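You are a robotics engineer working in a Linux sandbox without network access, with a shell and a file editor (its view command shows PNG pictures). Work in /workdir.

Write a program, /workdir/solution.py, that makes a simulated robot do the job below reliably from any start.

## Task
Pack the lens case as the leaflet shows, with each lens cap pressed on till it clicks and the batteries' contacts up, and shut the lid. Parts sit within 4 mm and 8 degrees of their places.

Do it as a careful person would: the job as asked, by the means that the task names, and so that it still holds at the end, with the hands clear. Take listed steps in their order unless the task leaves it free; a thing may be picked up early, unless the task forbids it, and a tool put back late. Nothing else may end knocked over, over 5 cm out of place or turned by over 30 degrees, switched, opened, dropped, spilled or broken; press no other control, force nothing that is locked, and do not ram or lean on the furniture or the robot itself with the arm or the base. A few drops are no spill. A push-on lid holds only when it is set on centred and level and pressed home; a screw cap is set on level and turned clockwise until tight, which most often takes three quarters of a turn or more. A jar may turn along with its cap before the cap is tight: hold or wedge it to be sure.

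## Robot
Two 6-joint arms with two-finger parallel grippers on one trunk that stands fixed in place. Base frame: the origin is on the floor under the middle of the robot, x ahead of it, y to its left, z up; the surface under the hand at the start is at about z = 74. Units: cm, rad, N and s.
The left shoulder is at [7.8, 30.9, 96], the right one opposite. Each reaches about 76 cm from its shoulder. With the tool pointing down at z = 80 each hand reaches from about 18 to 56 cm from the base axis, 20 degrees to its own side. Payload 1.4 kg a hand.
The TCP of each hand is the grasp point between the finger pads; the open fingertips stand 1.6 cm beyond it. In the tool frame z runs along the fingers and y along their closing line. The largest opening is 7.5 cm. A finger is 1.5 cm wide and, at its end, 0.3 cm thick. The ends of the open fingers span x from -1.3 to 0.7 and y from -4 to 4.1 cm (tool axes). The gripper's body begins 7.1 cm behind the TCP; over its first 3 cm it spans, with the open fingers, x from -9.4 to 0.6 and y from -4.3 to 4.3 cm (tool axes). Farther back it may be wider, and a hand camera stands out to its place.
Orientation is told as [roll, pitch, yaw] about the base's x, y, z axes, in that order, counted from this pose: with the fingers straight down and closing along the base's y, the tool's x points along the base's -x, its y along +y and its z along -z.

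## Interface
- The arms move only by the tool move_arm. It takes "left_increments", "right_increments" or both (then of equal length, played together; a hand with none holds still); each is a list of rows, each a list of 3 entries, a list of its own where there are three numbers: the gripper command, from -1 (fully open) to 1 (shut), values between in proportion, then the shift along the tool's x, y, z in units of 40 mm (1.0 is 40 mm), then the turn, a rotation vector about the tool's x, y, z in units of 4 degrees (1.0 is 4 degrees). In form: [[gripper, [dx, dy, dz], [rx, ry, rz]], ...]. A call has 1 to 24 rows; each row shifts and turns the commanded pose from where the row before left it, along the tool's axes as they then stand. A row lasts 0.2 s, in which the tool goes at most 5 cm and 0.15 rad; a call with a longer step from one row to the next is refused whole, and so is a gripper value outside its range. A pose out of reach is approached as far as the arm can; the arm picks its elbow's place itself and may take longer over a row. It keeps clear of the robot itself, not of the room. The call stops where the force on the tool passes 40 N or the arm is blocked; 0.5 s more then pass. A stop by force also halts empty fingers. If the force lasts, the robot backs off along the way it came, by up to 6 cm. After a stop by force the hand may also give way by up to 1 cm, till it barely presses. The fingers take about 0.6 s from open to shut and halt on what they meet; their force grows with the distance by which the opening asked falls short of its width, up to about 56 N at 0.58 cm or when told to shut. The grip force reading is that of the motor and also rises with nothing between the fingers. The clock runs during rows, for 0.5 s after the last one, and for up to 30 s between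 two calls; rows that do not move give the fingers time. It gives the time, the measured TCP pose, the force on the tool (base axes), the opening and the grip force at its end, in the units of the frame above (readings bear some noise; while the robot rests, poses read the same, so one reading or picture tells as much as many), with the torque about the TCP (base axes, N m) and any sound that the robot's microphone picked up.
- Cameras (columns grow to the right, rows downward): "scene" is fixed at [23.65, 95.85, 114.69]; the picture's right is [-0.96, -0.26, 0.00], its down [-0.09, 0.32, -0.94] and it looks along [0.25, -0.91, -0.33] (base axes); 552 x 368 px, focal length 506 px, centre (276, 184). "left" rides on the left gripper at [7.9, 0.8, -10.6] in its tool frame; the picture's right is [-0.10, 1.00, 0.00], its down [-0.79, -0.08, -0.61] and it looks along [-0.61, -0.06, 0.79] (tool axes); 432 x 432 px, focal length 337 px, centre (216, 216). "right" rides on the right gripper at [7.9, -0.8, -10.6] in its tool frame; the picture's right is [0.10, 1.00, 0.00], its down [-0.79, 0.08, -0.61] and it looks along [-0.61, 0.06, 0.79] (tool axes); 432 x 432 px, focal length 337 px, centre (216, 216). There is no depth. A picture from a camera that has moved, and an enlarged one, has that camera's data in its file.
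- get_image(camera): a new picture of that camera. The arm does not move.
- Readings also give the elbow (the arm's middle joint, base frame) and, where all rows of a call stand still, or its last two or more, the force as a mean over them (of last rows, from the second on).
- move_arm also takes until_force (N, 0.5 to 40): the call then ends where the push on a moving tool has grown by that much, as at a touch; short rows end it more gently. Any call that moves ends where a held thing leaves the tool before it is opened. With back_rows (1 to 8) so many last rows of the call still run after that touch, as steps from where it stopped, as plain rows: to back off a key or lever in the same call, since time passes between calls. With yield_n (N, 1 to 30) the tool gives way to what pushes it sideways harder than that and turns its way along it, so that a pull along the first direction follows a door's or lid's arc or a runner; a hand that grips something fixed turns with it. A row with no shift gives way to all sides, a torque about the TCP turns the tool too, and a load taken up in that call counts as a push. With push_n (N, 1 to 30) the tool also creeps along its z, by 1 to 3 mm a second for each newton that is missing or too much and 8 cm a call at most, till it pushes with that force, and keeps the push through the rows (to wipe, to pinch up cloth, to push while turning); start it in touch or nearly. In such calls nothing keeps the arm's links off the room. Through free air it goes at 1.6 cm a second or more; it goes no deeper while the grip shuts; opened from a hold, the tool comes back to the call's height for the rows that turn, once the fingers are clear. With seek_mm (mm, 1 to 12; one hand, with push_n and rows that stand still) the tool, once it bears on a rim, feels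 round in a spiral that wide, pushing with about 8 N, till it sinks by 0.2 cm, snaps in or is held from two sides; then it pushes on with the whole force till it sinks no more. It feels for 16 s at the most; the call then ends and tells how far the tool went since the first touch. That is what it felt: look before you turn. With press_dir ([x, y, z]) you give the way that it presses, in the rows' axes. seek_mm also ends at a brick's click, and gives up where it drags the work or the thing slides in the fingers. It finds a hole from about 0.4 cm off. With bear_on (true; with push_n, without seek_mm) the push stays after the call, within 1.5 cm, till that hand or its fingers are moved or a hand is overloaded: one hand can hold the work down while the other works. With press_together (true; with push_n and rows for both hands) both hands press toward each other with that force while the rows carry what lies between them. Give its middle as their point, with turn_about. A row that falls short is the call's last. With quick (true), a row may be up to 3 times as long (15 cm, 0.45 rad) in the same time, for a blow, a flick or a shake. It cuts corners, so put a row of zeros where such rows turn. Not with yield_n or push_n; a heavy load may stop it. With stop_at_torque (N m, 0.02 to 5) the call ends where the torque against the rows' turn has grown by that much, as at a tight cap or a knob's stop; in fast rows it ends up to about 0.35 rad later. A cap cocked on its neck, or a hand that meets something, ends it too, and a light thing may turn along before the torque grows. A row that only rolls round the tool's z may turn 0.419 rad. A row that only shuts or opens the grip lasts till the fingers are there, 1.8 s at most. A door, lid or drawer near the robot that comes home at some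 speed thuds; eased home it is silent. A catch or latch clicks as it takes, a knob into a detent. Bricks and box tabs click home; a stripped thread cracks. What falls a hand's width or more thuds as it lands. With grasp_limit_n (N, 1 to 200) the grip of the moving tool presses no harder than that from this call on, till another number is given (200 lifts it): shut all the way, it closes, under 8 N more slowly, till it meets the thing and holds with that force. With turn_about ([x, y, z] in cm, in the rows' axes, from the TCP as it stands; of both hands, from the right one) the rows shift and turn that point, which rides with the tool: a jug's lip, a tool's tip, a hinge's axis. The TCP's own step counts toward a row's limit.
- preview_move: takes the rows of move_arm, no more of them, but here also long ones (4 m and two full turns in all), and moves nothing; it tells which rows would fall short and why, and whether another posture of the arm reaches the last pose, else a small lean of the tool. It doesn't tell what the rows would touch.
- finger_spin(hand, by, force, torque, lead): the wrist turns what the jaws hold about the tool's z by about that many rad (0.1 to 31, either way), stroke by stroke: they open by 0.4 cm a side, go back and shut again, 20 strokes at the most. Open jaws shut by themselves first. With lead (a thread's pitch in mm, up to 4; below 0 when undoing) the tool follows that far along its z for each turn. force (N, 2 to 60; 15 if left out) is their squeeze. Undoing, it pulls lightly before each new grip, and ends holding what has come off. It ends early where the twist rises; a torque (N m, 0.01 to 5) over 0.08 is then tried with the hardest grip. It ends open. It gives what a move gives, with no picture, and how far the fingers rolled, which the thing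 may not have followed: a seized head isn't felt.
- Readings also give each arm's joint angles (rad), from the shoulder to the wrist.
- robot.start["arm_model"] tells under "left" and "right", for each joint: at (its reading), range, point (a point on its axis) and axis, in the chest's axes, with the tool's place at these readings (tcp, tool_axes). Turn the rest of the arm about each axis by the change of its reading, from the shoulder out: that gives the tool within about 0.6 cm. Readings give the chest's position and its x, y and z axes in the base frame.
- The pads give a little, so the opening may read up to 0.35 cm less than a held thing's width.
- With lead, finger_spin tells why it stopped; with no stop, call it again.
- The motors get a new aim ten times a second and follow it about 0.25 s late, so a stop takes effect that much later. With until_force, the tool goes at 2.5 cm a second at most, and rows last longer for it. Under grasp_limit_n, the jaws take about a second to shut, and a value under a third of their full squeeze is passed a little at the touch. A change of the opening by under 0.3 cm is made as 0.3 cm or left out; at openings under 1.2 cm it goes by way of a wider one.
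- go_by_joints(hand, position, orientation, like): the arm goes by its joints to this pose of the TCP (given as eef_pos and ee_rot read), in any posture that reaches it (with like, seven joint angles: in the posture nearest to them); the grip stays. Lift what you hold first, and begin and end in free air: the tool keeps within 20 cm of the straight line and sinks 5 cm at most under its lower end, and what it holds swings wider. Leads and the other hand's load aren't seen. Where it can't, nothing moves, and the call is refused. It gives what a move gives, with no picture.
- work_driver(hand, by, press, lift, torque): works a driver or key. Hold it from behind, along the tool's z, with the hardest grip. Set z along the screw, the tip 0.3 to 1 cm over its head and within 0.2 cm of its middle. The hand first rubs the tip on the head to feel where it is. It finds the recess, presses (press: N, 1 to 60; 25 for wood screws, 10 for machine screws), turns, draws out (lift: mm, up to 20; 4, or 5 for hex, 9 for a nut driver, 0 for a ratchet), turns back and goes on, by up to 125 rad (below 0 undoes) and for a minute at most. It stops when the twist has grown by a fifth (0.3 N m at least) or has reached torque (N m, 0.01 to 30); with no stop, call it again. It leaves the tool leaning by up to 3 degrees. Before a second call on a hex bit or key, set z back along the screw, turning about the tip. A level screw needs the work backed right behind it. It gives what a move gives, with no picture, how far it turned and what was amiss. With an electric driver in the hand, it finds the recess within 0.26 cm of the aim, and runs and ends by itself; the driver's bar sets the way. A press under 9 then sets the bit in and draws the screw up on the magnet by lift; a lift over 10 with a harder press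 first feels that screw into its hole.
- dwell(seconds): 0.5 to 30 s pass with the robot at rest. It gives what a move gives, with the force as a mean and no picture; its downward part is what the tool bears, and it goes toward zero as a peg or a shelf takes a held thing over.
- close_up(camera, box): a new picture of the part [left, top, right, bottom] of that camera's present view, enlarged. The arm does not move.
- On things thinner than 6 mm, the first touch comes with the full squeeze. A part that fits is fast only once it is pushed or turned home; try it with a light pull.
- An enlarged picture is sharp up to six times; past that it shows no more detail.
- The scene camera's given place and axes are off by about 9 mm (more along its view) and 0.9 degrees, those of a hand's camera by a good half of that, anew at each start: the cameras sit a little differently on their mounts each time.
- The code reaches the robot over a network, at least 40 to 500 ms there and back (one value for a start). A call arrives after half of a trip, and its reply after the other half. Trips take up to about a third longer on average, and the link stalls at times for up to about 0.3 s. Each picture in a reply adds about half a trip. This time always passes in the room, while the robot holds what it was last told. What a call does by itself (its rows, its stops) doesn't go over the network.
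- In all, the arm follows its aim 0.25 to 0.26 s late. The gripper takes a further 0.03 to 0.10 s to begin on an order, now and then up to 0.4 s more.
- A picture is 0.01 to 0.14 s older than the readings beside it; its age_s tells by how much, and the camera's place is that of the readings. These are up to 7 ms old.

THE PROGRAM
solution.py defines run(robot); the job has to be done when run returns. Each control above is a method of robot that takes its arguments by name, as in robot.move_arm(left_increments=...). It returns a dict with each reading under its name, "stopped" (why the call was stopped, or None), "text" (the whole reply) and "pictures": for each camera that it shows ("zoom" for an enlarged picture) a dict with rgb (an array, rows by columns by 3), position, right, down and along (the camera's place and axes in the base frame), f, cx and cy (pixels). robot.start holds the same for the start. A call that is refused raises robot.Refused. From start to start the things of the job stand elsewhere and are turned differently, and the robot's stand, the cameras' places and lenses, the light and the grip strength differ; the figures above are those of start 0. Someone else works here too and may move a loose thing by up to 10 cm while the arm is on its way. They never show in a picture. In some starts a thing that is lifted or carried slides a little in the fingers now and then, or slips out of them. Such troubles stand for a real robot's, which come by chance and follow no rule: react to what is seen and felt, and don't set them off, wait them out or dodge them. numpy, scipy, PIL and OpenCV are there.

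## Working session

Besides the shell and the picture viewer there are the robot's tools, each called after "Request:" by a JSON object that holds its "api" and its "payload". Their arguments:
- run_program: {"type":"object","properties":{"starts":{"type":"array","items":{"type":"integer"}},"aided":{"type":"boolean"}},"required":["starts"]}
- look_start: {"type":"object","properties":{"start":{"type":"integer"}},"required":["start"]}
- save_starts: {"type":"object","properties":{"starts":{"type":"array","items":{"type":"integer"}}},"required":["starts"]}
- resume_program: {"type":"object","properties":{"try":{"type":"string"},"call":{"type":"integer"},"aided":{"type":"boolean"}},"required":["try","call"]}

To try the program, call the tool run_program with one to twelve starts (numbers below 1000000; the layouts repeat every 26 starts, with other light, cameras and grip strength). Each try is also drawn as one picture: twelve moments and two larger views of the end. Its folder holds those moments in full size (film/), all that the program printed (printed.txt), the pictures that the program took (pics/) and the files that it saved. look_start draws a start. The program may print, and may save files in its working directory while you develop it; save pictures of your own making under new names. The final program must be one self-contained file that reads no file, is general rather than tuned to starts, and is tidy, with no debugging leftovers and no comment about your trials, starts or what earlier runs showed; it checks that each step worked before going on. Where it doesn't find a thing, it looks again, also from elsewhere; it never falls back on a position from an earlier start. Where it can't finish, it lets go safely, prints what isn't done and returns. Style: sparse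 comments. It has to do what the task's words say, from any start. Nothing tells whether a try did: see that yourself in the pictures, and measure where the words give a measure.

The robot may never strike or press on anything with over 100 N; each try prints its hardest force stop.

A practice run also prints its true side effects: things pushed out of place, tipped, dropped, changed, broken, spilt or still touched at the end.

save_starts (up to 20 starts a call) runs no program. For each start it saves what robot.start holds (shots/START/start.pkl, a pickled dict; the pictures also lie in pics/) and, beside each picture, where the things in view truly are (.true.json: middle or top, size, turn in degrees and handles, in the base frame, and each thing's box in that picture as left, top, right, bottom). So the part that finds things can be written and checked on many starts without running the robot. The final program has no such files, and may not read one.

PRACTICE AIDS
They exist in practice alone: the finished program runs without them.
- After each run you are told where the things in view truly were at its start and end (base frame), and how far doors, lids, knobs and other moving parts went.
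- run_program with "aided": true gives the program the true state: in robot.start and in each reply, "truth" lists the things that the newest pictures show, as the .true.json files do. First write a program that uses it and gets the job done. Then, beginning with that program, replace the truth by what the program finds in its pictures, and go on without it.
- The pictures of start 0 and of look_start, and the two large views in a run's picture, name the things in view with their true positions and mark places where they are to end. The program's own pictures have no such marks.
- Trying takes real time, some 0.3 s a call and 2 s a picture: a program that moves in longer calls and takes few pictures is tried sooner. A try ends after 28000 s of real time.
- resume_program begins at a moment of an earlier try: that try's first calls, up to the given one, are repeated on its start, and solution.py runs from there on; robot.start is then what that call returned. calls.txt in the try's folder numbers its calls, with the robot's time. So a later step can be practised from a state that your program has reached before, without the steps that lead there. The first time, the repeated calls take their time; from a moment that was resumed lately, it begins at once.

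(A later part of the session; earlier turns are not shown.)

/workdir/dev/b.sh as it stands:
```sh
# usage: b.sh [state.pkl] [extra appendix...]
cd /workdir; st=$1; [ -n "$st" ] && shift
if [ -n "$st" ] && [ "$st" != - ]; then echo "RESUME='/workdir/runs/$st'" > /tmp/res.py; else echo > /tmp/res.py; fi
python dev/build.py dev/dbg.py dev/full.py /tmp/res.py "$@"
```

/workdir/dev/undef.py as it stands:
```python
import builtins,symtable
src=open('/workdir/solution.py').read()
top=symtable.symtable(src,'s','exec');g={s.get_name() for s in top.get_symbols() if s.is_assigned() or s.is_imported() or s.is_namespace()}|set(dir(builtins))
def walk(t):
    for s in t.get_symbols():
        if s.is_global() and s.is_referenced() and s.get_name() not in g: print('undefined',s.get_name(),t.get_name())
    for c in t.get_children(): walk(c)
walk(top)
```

```bash
cd /workdir; grep -h -i "thud\|heard" runs/05[137]_*/log.txt | sed 's/^\[[^]]*\] //' | sort | uniq -c | sort -rn | head; tail -12 runs/057_start94/log.txt | cut -c1-200; tail -32 runs/057_start94/trace.txt | cut -c1-200; sed -n 1,60p src/c_models.py | grep -n "LID\|HINGE\|FOAM"; grep -n "def lid_frame" -A4 src/c_models.py
```

```text
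     88 TEXT heard: snap
     22 TEXT heard: thud
[404 769s]   hold s1.00 n58 w3.74 shift [ 0.25 -0.    0.04] turn [-0.21  0.21  0.16]
[408 780s]   hold s1.00 n58 w3.74 shift [0.16 0.01 0.16] turn [-0.05  0.65  0.36]
[408 780s]   sight elbow 0.94 est [-0.23  0.38  6.68] TRUE [6.76 0.   0.  ] yaw 0 tilt [0, 1]
[411 783s]   hold s1.00 n58 w3.74 shift [0.15 0.02 0.15] turn [-0.04  0.74  0.31]
[411 783s]   sight elbow 1.04 est [ 0.17 -0.04  3.88] TRUE [ 0.21 -0.19  4.3 ] yaw 0 tilt [0, 1]
[415 792s]   IN True h -0.44 [ 1.2 -0.1  1.2] TRUE [-0.01 -0.14  0.  ] yaw 0 tilt [0, 1]
[419 796s]   seat True TRUE [-0.01 -0.14  0.  ] yaw 0 tilt [0, 0]
[419 796s] MOVE lid right 0 0.9 [  9.   -17.6    1.57   0.3    0.    -0.6    0.58  -1.57]
[428 823s] TEXT heard: thud
[431 828s]   lid 0.0 [-0.0]
[433 834s] !! The case is packed and shut.
[433 834s] END cpu 162
416 793.1 right 2 at [35.48 -5.02 79.74] off [0.01 0.02 0.19] F [-0.5 -0.8  0.9] w 3.74 {}
      q [ 0.54  0.92  1.31  1.12 -0.21  0.7 ] lead [ 0.01  0.01 -0.01  0.01  0.    0.01] 
417 794.5 right 2 at [35.52 -4.95 79.72] off [0.05 0.09 0.17] F [-0.4 -1.1  1. ] w 4.73 {}
      q [ 0.54  0.92  1.3   1.12 -0.21  0.7 ] lead [ 0.01  0.01 -0.01  0.01  0.    0.01] 
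418 796.2 right 5 at [35.35 -5.11 83.11] off [-0.18 -0.15 -0.6 ] F [-0.2  0.2 -0.8] w 4.73 {}
      q [ 0.54  0.88  1.25  1.23 -0.21  0.7 ] lead [ 0.    0.01 -0.   -0.    0.    0.  ] 
420 798.5 right 3 at [35.36 -5.09 83.13] off [0.01 0.02 0.02] F [ 1.7  0.2 -1.2] w 7.51 {}
      q [ 0.54  0.87  1.25  1.23 -0.21  0.7 ] lead [ 0.01 -0.01 -0.   -0.    0.    0.  ] 
421 804.2 right 23 at [ 51.23 -15.07  97.16] off [0.2  0.31 0.29] F [3.9 1.9 0.8] w 7.51 {}
      q [ 0.37  0.59  1.12  1.05 -0.06 -0.88] lead [ 0.01 -0.01 -0.   -0.    0.    0.  ] 
422 806.0 right 5 at [ 51.64 -15.01  95.17] off [-0.25 -0.04  0.61] F [0.5 1.2 0.6] w 7.51 {}
      q [ 0.37  0.59  1.2   0.95 -0.05 -0.88] lead [ 0.   -0.02  0.03 -0.02  0.01  0.  ] 
423 807.1 right 2 at [ 51.92 -14.99  94.23] off [ 0.02 -0.02 -0.33] F [ 1.2 -0.1  1.1] w 7.51 {}
      q [ 0.37  0.62  1.19  0.96 -0.05 -0.88] lead [ 0.    0.01  0.01 -0.01  0.01  0.  ] 
424 808.0 right 1 at [ 52.04 -15.    94.54] off [ 0.15 -0.02  0.06] F [-2.4 -0.7 -1.4] w 7.51 {}
      q [ 0.37  0.62  1.18  0.96 -0.05 -0.88] lead [ 0.    0.    0.   -0.    0.01  0.  ] 
425 809.8 right 5 at [ 52.68 -14.61  92.46] off [-0.07 -0.04  0.21] F [2.1 0.1 1.5] w 7.51 {}
      q [ 0.37  0.65  1.2   0.9  -0.05 -0.88] lead [ 0.   -0.    0.01 -0.    0.01  0.  ] 
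426 815.3 right 24 at [ 36.08 -11.    91.39] off [-0.06 -0.14 -0.21] F [0.5 0.3 2. ] w 7.51 {}
      q [ 0.84  0.15  2.07  0.49  0.46 -0.71] lead [ 0.    0.    0.01 -0.01  0.    0.  ] 
427 819.3 right 16 at [30.97 -9.9  81.76] off [-0.23 -0.24  0.19] F [-2.9  0.2  5.3] w 7.48 {}
      q [ 1.11  0.46  2.27  0.15  0.85 -0.41] lead [ 0.    0.    0.01 -0.01  0.    0.  ] 
428 822.8 right 14 at [29.08 -9.48 81.44] off [ 0.21 -0.42  0.17] F [ 0.1 -1.5  0.4] w 7.51 {}
      q [ 1.18  0.48  2.27  0.22  0.89 -0.3 ] lead [ 0.    0.    0.01 -0.01  0.    0.  ] heard: thud
429 825.2 right 8 at [27.94 -9.62 87.07] off [ 0.02 -0.43 -0.37] F [ 0.3  0.1 -0.8] w 7.51 {}
      q [ 1.21  0.31  2.21  0.49  0.89 -0.25] lead [ 0.    0.    0.01 -0.01  0.    0.  ] 
430 827.8 right 9 at [ 22.74 -16.57 103.45] off [-0.3  -0.06  0.17] F [ 0.7  0.3 -1.2] w 7.51 {}
      q [ 0.89 -0.21  1.8   1.36  0.23 -0.31] lead [ 0.01 -0.   -0.01  0.01  0.    0.01] 
432 832.1 right 16 at [ 19.62 -43.18 105.56] off [ 0.45 -0.43  0.01] F [ 0.1  0.3 -0.8] w 7.51 {}
      q [-0.75 -0.28  1.74  1.47 -0.01 -0.01] lead [-0.01  0.   -0.01 -0.   -0.01 -0.01] 
433 833.5 left 3 at [ 19.18  42.22 105.44] off [-0.22 -0.1  -0.08] F [ 0.1 -0.7 -0.1] w 1.73 {}
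      q [ 0.75 -0.3   1.76  1.48  0.    0.  ] lead [ 0.03 -0.   -0.    0.02  0.01  0.03] 
18:FOAM, DEPTH = TABLE + 3.8, 3.0
19:HINGE, LID_LENGTH, LID_DEPTH = 8.9, 17.6, 4.4
20:LID_OPEN, LID_AJAR = 108 * DEG, 60 * DEG
192:def lid_frame(case, angle):
193-    """At the hinge, with the shut lid lying along -y and rising along z."""
194-    return case @ shift(y=HINGE) @ turn(0, -angle)
195-
196-
```

```bash
cd /workdir; bash dev/b.sh; python dev/undef.py; cd dev; timeout 200 python sim.py 23 2>&1 | tail -8 | cut -c1-200
```

```text
2717 lines
23 *yC50l DRAG(l p11,4 11) DRAG(l p-3,4 7) gL8l:1.0 wL0l:1.4 yL16l:1.7 rL32l:3.7 yC8r:2.4 rC16r:3.0 wC32r:4.7 *gC48r gC0l:1.3 gF40l:4.9 bF48l:5.8 *oF40l oF24r:3.4 *B0r B32l:3.8 *B32r B32l:3.4 LID0:1.1
```

Request:
{"api": "run_program", "payload": {"starts": [80,81,82,83,84,85,87,89], "aided": true}}

```text
start 80: the program ran to its end; ended at 856 s after 491 calls; force stops 0; side effects: none; picture: runs/058_start80/film.png
truly, at the start (base frame, cm): lens case middle [48.7, -11.7, 75.9], turned 176.0 degrees; red-ringed lens middle [33.0, 31.8, 76.4], turned 22.0 degrees; yellow-ringed lens middle [29.7, 12.4, 76.6], turned -156.0 degrees; green-ringed lens middle [55.4, 29.8, 76.7], turned 2.0 degrees; white-ringed lens middle [34.4, 22.9, 76.9], turned 96.0 degrees; orange filter middle [48.3, 8.8, 77.1], turned -117.0 degrees; blue filter middle [52.1, 16.3, 77.1], turned -117.0 degrees; grey filter middle [50.2, 12.5, 77.1], turned -117.0 degrees; camera battery middle [24.5, -41.6, 76.6], turned 176.0 degrees; camera battery middle [59.6, -36.2, 76.6], turned -167.0 degrees; red lens cap middle [39.3, -45.2, 74.7], turned 126.0 degrees; yellow lens cap middle [34.3, -31.8, 74.7], turned -74.0 degrees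; green lens cap middle [27.4, -15.0, 74.7], turned -113.0 degrees; white lens cap middle [48.7, -39.2, 74.7], turned 67.0 degrees; lens case lid middle [47.5, -27.6, 85.5], turned to 108.0 degrees (shut 0.0, open 108.0); filter rack middle [50.2, 12.5, 75.0], turned -117.0 degrees
truly, at the end (base frame, cm): lens case middle [48.7, -11.7, 75.9], turned 176.0 degrees; red-ringed lens middle [58.8, -18.1, 77.2], turned -73.0 degrees; yellow-ringed lens middle [51.6, -17.4, 77.4], turned 165.0 degrees; green-ringed lens middle [44.3, -17.0, 77.5], turned -54.0 degrees; white-ringed lens middle [37.0, -16.4, 77.7], turned 62.0 degrees; camera battery middle [38.6, -8.2, 77.4], turned -4.0 degrees; camera battery middle [45.4, -8.7, 77.4], turned 176.0 degrees; yellow lens cap middle [51.6, -17.4, 79.6], turned 156.0 degrees; green lens cap middle [44.3, -17.0, 79.9], turned -173.0 degrees
truly, parts that move: lens case lid turns from 0 (shut) to 108 (open) degrees: 108 at the start, -0 to 108 on the way, -0 at the end
the white lens is not where it was thought to be
The case is packed and shut.

start 81: the program ran to its end; ended at 824 s after 458 calls; force stops 0; side effects: none; picture: runs/058_start81/film.png
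truly, at the start (base frame, cm): lens case middle [49.5, -6.2, 75.9], turned -83.0 degrees; red-ringed lens middle [54.7, 16.9, 76.4], turned -73.0 degrees; yellow-ringed lens middle [44.4, 42.1, 76.6], turned -91.0 degrees; green-ringed lens middle [39.7, 30.7, 76.7], turned 96.0 degrees; white-ringed lens middle [46.1, 21.9, 76.9], turned 140.0 degrees; orange filter middle [58.5, 26.3, 77.1], turned -73.0 degrees; blue filter middle [56.0, 34.3, 77.1], turned -73.0 degrees; grey filter middle [57.3, 30.3, 77.1], turned -73.0 degrees; camera battery middle [40.3, -37.9, 76.6], turned -8.0 degrees; camera battery middle [41.4, -25.9, 76.6], turned -177.0 degrees; red lens cap middle [64.6, -43.3, 74.7], turned 179.0 degrees; yellow lens cap middle [70.2, -25.2, 74.7], turned -78.0 degrees; green lens cap middle [56.1, -34.7, 74.7], turned 12.0 degrees; white lens cap middle [47.6, -45.0, 74.7], turned -123.0 degrees; lens case lid middle [65.3, -4.3, 85.5], turned to 108.0 degrees (shut 0.0, open 108.0); filter rack middle [57.3, 30.3, 75.0], turned -73.0 degrees
truly, at the end (base frame, cm): lens case middle [49.5, -6.2, 75.9], turned -83.0 degrees; camera battery middle [47.3, -9.9, 77.4], turned -83.0 degrees
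truly, parts that move: lens case lid turns from 0 (shut) to 108 (open) degrees: 108 at the start, -0 to 108 on the way, -0 at the end
the green lens has slipped out
The case is packed and shut.

start 82: the program ran to its end; ended at 808 s after 486 calls; force stops 0; side effects: none; picture: runs/058_start82/film.png
truly, at the start (base frame, cm): lens case middle [47.2, -9.1, 75.9], turned -154.0 degrees; red-ringed lens middle [30.0, 20.5, 76.4], turned 98.0 degrees; yellow-ringed lens middle [39.7, 17.1, 76.6], turned -88.0 degrees; green-ringed lens middle [30.3, 35.8, 76.7], turned 7.0 degrees; white-ringed lens middle [40.4, 25.8, 76.9], turned 116.0 degrees; orange filter middle [53.9, 14.2, 77.1], turned -79.0 degrees; blue filter middle [52.3, 22.4, 77.1], turned -79.0 degrees; grey filter middle [53.1, 18.3, 77.1], turned -79.0 degrees; camera battery middle [32.5, -34.0, 76.6], turned 54.0 degrees; camera battery middle [25.3, -29.5, 76.6], turned -90.0 degrees; red lens cap middle [43.8, -50.1, 74.7], turned -58.0 degrees; yellow lens cap middle [58.1, -35.8, 74.7], turned -89.0 degrees; green lens cap middle [41.0, -31.0, 74.7], turned 93.0 degrees; white lens cap middle [39.3, -41.2, 74.7], turned 3.0 degrees; lens case lid middle [54.2, -23.3, 85.5], turned to 108.0 degrees (shut 0.0, open 108.0); filter rack middle [53.1, 18.3, 75.0], turned -79.0 degrees
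truly, at the end (base frame, cm): lens case middle [47.2, -9.1, 75.9], turned -154.0 degrees; red-ringed lens middle [59.2, -9.2, 77.2], turned 51.0 degrees; yellow-ringed lens middle [52.6, -12.5, 77.4], turned -116.0 degrees; green-ringed lens middle [46.1, -15.7, 77.5], turned -92.0 degrees; orange filter middle [56.5, -1.8, 77.3], turned -154.0 degrees; blue filter middle [52.8, -3.6, 77.3], turned -154.0 degrees; grey filter middle [49.2, -5.3, 77.3], turned -154.0 degrees; camera battery middle [42.8, -8.1, 77.4], turned -154.0 degrees; red lens cap middle [59.2, -9.2, 79.2], turned 4.0 degrees; yellow lens cap middle [52.6, -12.5, 79.6], turned -46.0 degrees; green lens cap middle [46.1, -15.7, 79.9], turned 172.0 degrees
truly, parts that move: lens case lid turns from 0 (shut) to 108 (open) degrees: 108 at the start, -0 to 108 on the way, -0 at the end
The case is packed and shut.

start 83: the program ran to its end; ended at 722 s after 436 calls; force stops 0; side effects: none; picture: runs/058_start83/film.png
truly, at the start (base frame, cm): lens case middle [34.3, -8.4, 75.9], turned -89.0 degrees; red-ringed lens middle [33.6, 14.0, 76.4], turned 44.0 degrees; yellow-ringed lens middle [28.7, 30.0, 76.6], turned 164.0 degrees; green-ringed lens middle [23.9, 14.3, 76.7], turned -25.0 degrees; white-ringed lens middle [47.4, 32.7, 76.9], turned 152.0 degrees; orange filter middle [45.2, 15.4, 77.1], turned -82.0 degrees; blue filter middle [44.1, 23.7, 77.1], turned -82.0 degrees; grey filter middle [44.6, 19.5, 77.1], turned -82.0 degrees; camera battery middle [26.7, -43.0, 76.6], turned -137.0 degrees; camera battery middle [44.7, -27.7, 76.6], turned 151.0 degrees; red lens cap middle [33.7, -33.7, 74.7], turned -53.0 degrees; yellow lens cap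 middle [45.3, -50.7, 74.7], turned -64.0 degrees; green lens cap middle [34.9, -42.3, 74.7], turned 92.0 degrees; white lens cap middle [58.9, -31.9, 74.7], turned -47.0 degrees; lens case lid middle [50.2, -8.1, 85.5], turned to 108.0 degrees (shut 0.0, open 108.0); filter rack middle [44.6, 19.5, 75.0], turned -82.0 degrees
truly, at the end (base frame, cm): lens case middle [34.3, -8.4, 75.9], turned -89.0 degrees; red-ringed lens middle [39.5, 2.3, 77.2], turned -8.0 degrees; yellow-ringed lens middle [39.8, -5.0, 77.4], turned 21.0 degrees; green-ringed lens middle [39.9, -12.2, 77.5], turned -24.0 degrees; white-ringed lens middle [40.1, -19.5, 77.7], turned 99.0 degrees; orange filter middle [31.7, 3.0, 77.3], turned -88.0 degrees; blue filter middle [31.6, -0.9, 77.3], turned -88.0 degrees; grey filter middle [31.7, -5.0, 77.3], turned -89.0 degrees; camera battery middle [31.6, -11.9, 77.4], turned -89.0 degrees; red lens cap middle [39.5, 2.3, 79.2], turned 3.0 degrees; yellow lens cap middle [39.8, -5.0, 79.6], turned 99.0 degrees; green lens cap middle [39.9, -12.2, 79.9], turned -160.0 degrees; white lens cap middle [40.1, -19.5, 80.2], turned -136.0 degrees
truly, parts that move: lens case lid turns from 0 (shut) to 108 (open) degrees: 108 at the start, -0 to 108 on the way, -0 at the end
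the red cap is not where it was thought to be
The case is packed and shut.

start 84: the program ran to its end; ended at 876 s after 501 calls; force stops 0; side effects: none; picture: runs/058_start84/film.png
truly, at the start (base frame, cm): lens case middle [43.2, 3.2, 75.9], turned -89.0 degrees; red-ringed lens middle [30.5, 33.0, 76.4], turned -98.0 degrees; yellow-ringed lens middle [32.9, 47.9, 76.6], turned 131.0 degrees; green-ringed lens middle [47.8, 47.4, 76.7], turned 24.0 degrees; white-ringed lens middle [66.0, 41.1, 76.9], turned 81.0 degrees; orange filter middle [53.9, 27.7, 77.1], turned -57.0 degrees; blue filter middle [49.3, 34.8, 77.1], turned -57.0 degrees; grey filter middle [51.6, 31.3, 77.1], turned -57.0 degrees; camera battery middle [38.0, -20.0, 76.6], turned -91.0 degrees; camera battery middle [41.6, -41.7, 76.6], turned 162.0 degrees; red lens cap middle [69.6, -6.6, 74.7], turned 132.0 degrees; yellow lens cap middle [59.7, -14.1, 74.7], turned 105.0 degrees; green lens cap middle [31.5, -21.3, 74.7], turned -136.0 degrees; white lens cap middle [35.4, -32.4, 74.7], turned -131.0 degrees; filter rack middle [51.6, 31.3, 75.0], turned -57.0 degrees
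truly, at the end (base frame, cm): lens case middle [45.2, 4.6, 75.9], turned -87.0 degrees; red-ringed lens middle [50.2, 15.7, 77.2], turned 157.0 degrees; yellow-ringed lens middle [50.5, 8.3, 77.4], turned 27.0 degrees; green-ringed lens middle [50.8, 1.0, 77.5], turned -24.0 degrees; orange filter middle [42.1, 15.9, 77.3], turned -87.0 degrees; blue filter middle [42.3, 12.0, 77.3], turned -87.0 degrees; grey filter middle [42.5, 7.9, 77.3], turned -87.0 degrees; camera battery middle [43.0, -5.8, 77.4], turned -88.0 degrees; camera battery middle [42.7, 1.0, 77.4], turned -87.0 degrees; red lens cap middle [50.2, 15.7, 79.2], turned 82.0 degrees; yellow lens cap middle [50.5, 8.3, 79.6], turned 0.0 degrees; green lens cap middle [50.8, 1.0, 79.9], turned -133.0 degrees
truly, parts that move: lens case lid turns from 0 (shut) to 108 (open) degrees: 108 at the start, -0 to 108 on the way, -0 at the end
The case is packed and shut.

start 85: the program ran to its end; ended at 876 s after 475 calls; force stops 0; side effects: none; picture: runs/058_start85/film.png
truly, at the start (base frame, cm): lens case middle [35.2, -11.3, 75.9], turned -87.0 degrees; red-ringed lens middle [54.9, -10.1, 76.4], turned -80.0 degrees; yellow-ringed lens middle [28.0, 14.9, 76.6], turned 125.0 degrees; green-ringed lens middle [51.8, 27.9, 76.7], turned 161.0 degrees; white-ringed lens middle [32.4, 26.9, 76.9], turned -119.0 degrees; orange filter middle [45.6, 10.0, 77.1], turned -103.0 degrees; blue filter middle [47.5, 18.1, 77.1], turned -103.0 degrees; grey filter middle [46.6, 14.1, 77.1], turned -103.0 degrees; camera battery middle [42.2, -31.0, 76.6], turned 80.0 degrees; camera battery middle [25.0, -40.7, 76.6], turned 14.0 degrees; red lens cap middle [36.0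, -45.4, 74.7], turned -50.0 degrees; yellow lens cap middle [48.5, -37.0, 74.7], turned 87.0 degrees; green lens cap middle [66.1, -24.5, 74.7], turned -82.0 degrees; white lens cap middle [32.0, -36.9, 74.7], turned -13.0 degrees; filter rack middle [46.6, 14.1, 75.0], turned -103.0 degrees; lens case lid middle [51.1, -10.5, 85.5], turned to 108.0 degrees (shut 0.0, open 108.0)
truly, at the end (base frame, cm): lens case middle [35.2, -11.3, 75.9], turned -87.0 degrees; red-ringed lens middle [40.0, -0.3, 77.2], turned -55.0 degrees; yellow-ringed lens middle [40.5, -7.6, 77.4], turned 127.0 degrees; orange filter middle [32.1, 0.0, 77.3], turned 93.0 degrees; blue filter middle [32.4, -3.9, 77.3], turned -87.0 degrees; grey filter middle [32.6, -7.9, 77.3], turned -87.0 degrees; camera battery middle [32.6, -14.9, 77.4], turned 93.0 degrees; red lens cap middle [40.0, -0.3, 79.2], turned 79.0 degrees; yellow lens cap middle [40.5, -7.6, 79.6], turned -108.0 degrees; lens case lid middle [36.4, -11.2, 80.9], turned to -0.0 degrees (shut 0.0, open 108.0)
truly, parts that move: lens case lid turns from 0 (shut) to 108 (open) degrees: 108 at the start, -0 to 108 on the way, -0 at the end
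the red lens is not where it was thought to be
The case is packed and shut.

start 87: the program ran to its end; ended at 1103 s after 572 calls; force stops 0; side effects: none; picture: runs/058_start87/film.png
truly, at the start (base frame, cm): lens case middle [43.5, -7.8, 75.9], turned -174.0 degrees; red-ringed lens middle [44.9, 19.7, 76.4], turned 67.0 degrees; yellow-ringed lens middle [41.3, 28.6, 76.6], turned 88.0 degrees; green-ringed lens middle [45.7, 10.9, 76.7], turned -89.0 degrees; white-ringed lens middle [62.0, 18.0, 76.9], turned 27.0 degrees; orange filter middle [58.5, 30.4, 77.1], turned -66.0 degrees; blue filter middle [55.0, 38.1, 77.1], turned -66.0 degrees; grey filter middle [56.8, 34.3, 77.1], turned -66.0 degrees; camera battery middle [33.8, -39.6, 76.6], turned 102.0 degrees; camera battery middle [40.8, -38.7, 76.6], turned 98.0 degrees; red lens cap middle [65.5, -33.1, 74.7], turned 123.0 degrees; white lens cap middle [32.3, -23.9, 74.7], turned 114.0 degrees; lens case lid middle [45.1, -23.6, 85.5], turned to 108.0 degrees (shut 0.0, open 108.0); filter rack middle [56.8, 34.3, 75.0], turned -66.0 degrees
truly, at the end (base frame, cm): lens case middle [43.5, -7.8, 75.9], turned -174.0 degrees; red-ringed lens middle [54.6, -12.1, 77.2], turned 15.0 degrees; orange filter middle [54.7, -4.2, 77.3], turned 6.0 degrees; blue filter middle [50.6, -4.6, 77.3], turned -174.0 degrees; camera battery middle [39.8, -5.3, 77.4], turned -174.0 degrees; red lens cap middle [54.6, -12.1, 79.2], turned 75.0 degrees
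truly, parts that move: lens case lid turns from 0 (shut) to 108 (open) degrees: 108 at the start, -0 to 108 on the way, -0 at the end
the green cap is not where it was thought to be
The case is packed and shut.

start 89: the program ran to its end; ended at 1063 s after 500 calls; force stops 0; side effects: none; picture: runs/058_start89/film.png
truly, at the start (base frame, cm): lens case middle [36.3, 14.2, 75.9], turned -89.0 degrees; red-ringed lens middle [29.7, 37.5, 76.4], turned 47.0 degrees; yellow-ringed lens middle [24.1, 47.1, 76.6], turned -134.0 degrees; green-ringed lens middle [40.0, 42.7, 76.7], turned 28.0 degrees; white-ringed lens middle [26.8, 57.3, 76.9], turned -16.0 degrees; orange filter middle [49.3, 45.0, 77.1], turned -119.0 degrees; blue filter middle [53.4, 52.3, 77.1], turned -119.0 degrees; grey filter middle [51.3, 48.6, 77.1], turned -119.0 degrees; camera battery middle [22.7, 15.0, 76.6], turned -72.0 degrees; camera battery middle [58.9, -13.1, 76.6], turned 91.0 degrees; red lens cap middle [49.2, -12.2, 74.7], turned -44.0 degrees; yellow lens cap middle [35.2, -11.3, 74.7], turned -134.0 degrees; green lens cap middle [63.9, 15.1, 74.7], turned -137.0 degrees; white lens cap middle [39.0, -30.7, 74.7], turned 82.0 degrees; filter rack middle [51.3, 48.6, 75.0], turned -119.0 degrees
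truly, at the end (base frame, cm): lens case middle [36.3, 14.2, 75.9], turned -89.0 degrees; white-ringed lens middle [41.9, 2.9, 77.7], turned -142.0 degrees; camera battery middle [33.7, 3.9, 77.4], turned 91.0 degrees; lens case lid middle [37.5, 14.2, 80.9], turned to -0.0 degrees (shut 0.0, open 108.0)
truly, parts that move: lens case lid turns from 0 (shut) to 108 (open) degrees: 108 at the start, -0 to 108 on the way, -0 at the end
The case is packed and shut.
```

```bash
cd /workdir; cd dev; python chk.py 058; cat chk.py; cd ..; for s in 80 83 85 87; do echo == $s; grep -B3 -A8 'not where' runs/058_start$s/log.txt | cut -c1-170; done
```

```text
058_start80 max xy,z,yaw,tilt [0.27 0.05 1.   0.  ] lid -0.0 case moved 0.0 0 []
058_start81 max xy,z,yaw,tilt [0.2  0.05 1.   0.  ] lid -0.0 case moved 0.0 0 []
058_start82 max xy,z,yaw,tilt [0.15 0.05 0.   0.  ] lid -0.0 case moved 0.0 0 []
058_start83 max xy,z,yaw,tilt [0.16 0.05 1.   0.  ] lid -0.0 case moved 0.0 0 []
058_start84 max xy,z,yaw,tilt [0.13 0.05 1.   0.  ] lid -0.0 case moved 2.5 2 []
058_start85 max xy,z,yaw,tilt [0.19 0.05 0.   0.  ] lid -0.0 case moved 0.0 0 []
058_start87 max xy,z,yaw,tilt [0.19 0.05 0.   0.  ] lid -0.0 case moved 0.0 0 []
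058_start89 max xy,z,yaw,tilt [0.24 0.05 1.   0.  ] lid -0.0 case moved 0.0 0 []
from lib import *
import os
def tname(t): return {'lens':f'{t.colour}-ringed lens','cap':f'{t.colour} lens cap','battery':'camera battery','filter':f'{t.colour} filter'}[t.kind]
for d in sorted(glob.glob(f'/workdir/runs/{sys.argv[1]}*')):
    if not os.path.exists(d+'/truth.jsonl'): continue
    parts=make_parts();last={};case=None;c0=None;lid=None
    for l in open(d+'/truth.jsonl'):
        n,t,x=json.loads(l)
        for o in x:
            if o['name']=='lens case': case=flat(*o['centre'][:2],o['yaw']*DEG,FOAM)@shift(y=1.3);c0=case if c0 is None else c0
            if o['name']=='lens case lid': lid=o['now']
        if case is None: continue
        for k,p in enumerate(parts):
            seat=p.seats()[k-11 if p.kind=='battery' else 0]
            c=[(inv(case@seat)@flat(*o['centre'][:2],o['yaw']*DEG,o['centre'][2]-p.size[2]/2),o['tilt']) for o in x if o['name']==tname(p)]
            c=[e for e in c if p.kind!='battery' or norm(e[0][:2,3])<3]
            if c: last[k]=c[0]
    bad=[];mx=np.zeros(4)
    for k,p in enumerate(parts):
        if k not in last: bad.append(p.name+' unseen');continue
        P,tilt=last[k];e=np.array([norm(P[:2,3]),abs(P[2,3]),abs(wrap(yaw_of(P),np.pi)/DEG) if p.period else 0,tilt])
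        mx=np.maximum(mx,e)
        if (e>[.36,.2,6,5]).any(): bad.append(f'{p.name} {e.round(2)}')
    print(os.path.basename(d),'max xy,z,yaw,tilt',mx.round(2),'lid',lid,'case moved',round(norm((case-c0)[:2,3]),1),round(wrap(yaw_of(case)-yaw_of(c0))/DEG),bad)
== 80
[135 244s]   seat True TRUE [0.02 0.08 0.  ] yaw 0 tilt [0]
[135 244s] MOVE white lens left tilt 24 24 lean 0 0 cost 2.4 from [34.17 22.86] err 0.2 SEAT
[141 258s]   refit white lens m0.08 s0.29 moved [ 1.08 -1.32 -0.05]
[141 258s] !! the white lens is not where it was thought to be
[141 258s] RECOVER
[149 270s]   refit white lens m0.91 s0.95 moved [ 0.09  0.08 -0.17]
[149 270s]   search True [('battery', 0.74)] leaflet True
[149 270s]   search True [('battery', 0.74)] leaflet True
[149 270s] MOVE red lens left tilt 0 0 lean 0 0 cost 3.4 from [32.47 31.64] err 0.58 aside [29.69  9.48]
[152 275s]   refit red lens m0.72 s0.89 moved [ 0.27  0.16 -0.22]
[157 283s]   hold s0.97 n65 w4.77 shift [ 0.06  0.01 -0.03] turn [-0.14 -0.47 -0.  ]
[159 288s]   hold s0.97 n66 w4.77 shift [ 0.06  0.   -0.04] turn [-0.06  0.19 -0.  ]
== 83
[221 370s]   IN True h -0.04 [-2.5 -1.5 10.4] TRUE [0.12 0.06 0.  ] yaw 0 tilt [1]
[224 374s] MOVE red cap right tilt 0 0 lean 0 0 cost 1.6 from [ 34.61 -33.96] err 0.22 SEAT
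[228 384s]   refit red cap m0.99 s1.00 moved [-0.03  0.08 -0.06]
[232 393s] !! the red cap is not where it was thought to be
[232 393s] RECOVER
[240 405s]   refit red cap m0.97 s1.00 moved [-0.16  0.23 -0.05]
[240 405s]   search True [] leaflet True
[240 405s]   search True [] leaflet True
[240 405s] MOVE white cap right tilt 24 24 lean 0 0 cost 2.8 from [ 59.89 -32.06] err 0.17 SEAT
[243 411s]   refit white cap m1.00 s1.00 moved [0.21 0.09 0.34]
[257 426s]   hold s1.00 n49 w4.18 shift [ 0.01  0.02 -0.09] turn [ 0.02 -0.46 -0.01]
[260 433s]   hold s1.00 n49 w4.18 shift [-0.03  0.01 -0.  ] turn [ 0.01 -1.02  0.  ]
== 85
[146 286s]   seat True TRUE [ 0.   -0.01  0.  ] yaw 0 tilt [0]
[146 286s] MOVE red lens right tilt 16 16 lean 0 0 cost 1.5 from [ 56.07 -45.9 ] err 0.59 SEAT
[150 298s]   refit red lens NONE
[150 298s] !! the red lens is not where it was thought to be
[150 298s] RECOVER
[158 309s]   refit red lens m0.78 s0.92 moved [-0.24 -0.26  0.32]
[158 309s]   search True [] leaflet True
[158 309s]   search True [] leaflet True
[158 309s] MOVE green lens left tilt 32 32 lean 0 0 cost 2.5 from [52.47 28.05] err 0.31 SEAT
[162 318s]   refit green lens m0.85 s0.93 moved [ 0.05  0.   -0.03]
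[167 326s]   hold s0.94 n65 w4.0 shift [-0.71 -0.01  0.38] turn [-0.06  0.56  0.04]
[170 332s]   hold s0.95 n70 w4.0 shift [-0.7  -0.02  0.34] turn [ 0.02  0.32 -0.01]
== 87
[334 637s]   IN True h -0.23 [-2.5 -0.6 10.3] TRUE [ 0.13 -0.06 -0.1 ] yaw 0 tilt [1]
[337 643s] MOVE green cap right tilt 32 32 lean 0 0 cost 5.5 from [ 55.42 -30.68] err 0.29 SEAT
[342 662s]   refit green cap m0.68 s0.76 moved [-0.38  0.35  0.04]
[347 672s] !! the green cap is not where it was thought to be
[347 672s] RECOVER
[356 689s]   refit green cap m0.63 s0.87 moved [-0.   -0.12 -0.18]
[356 689s]   search True [] leaflet True
[356 689s]   search True [] leaflet True
[356 689s] MOVE lid right 60 0.7 [  9.   -17.6    1.57   0.3    0.3    0.2    0.58  -1.57]
[365 710s]   lid 61.0 [61.4]
[365 710s] MOVE green cap right tilt 16 16 lean 0 0 cost 4.2 from [ 54.81 -24.73] err 0.24 aside [31.02  8.76]
[368 717s]   refit green cap m0.85 s0.98 moved [-0.18 -0.12  0.06]
```

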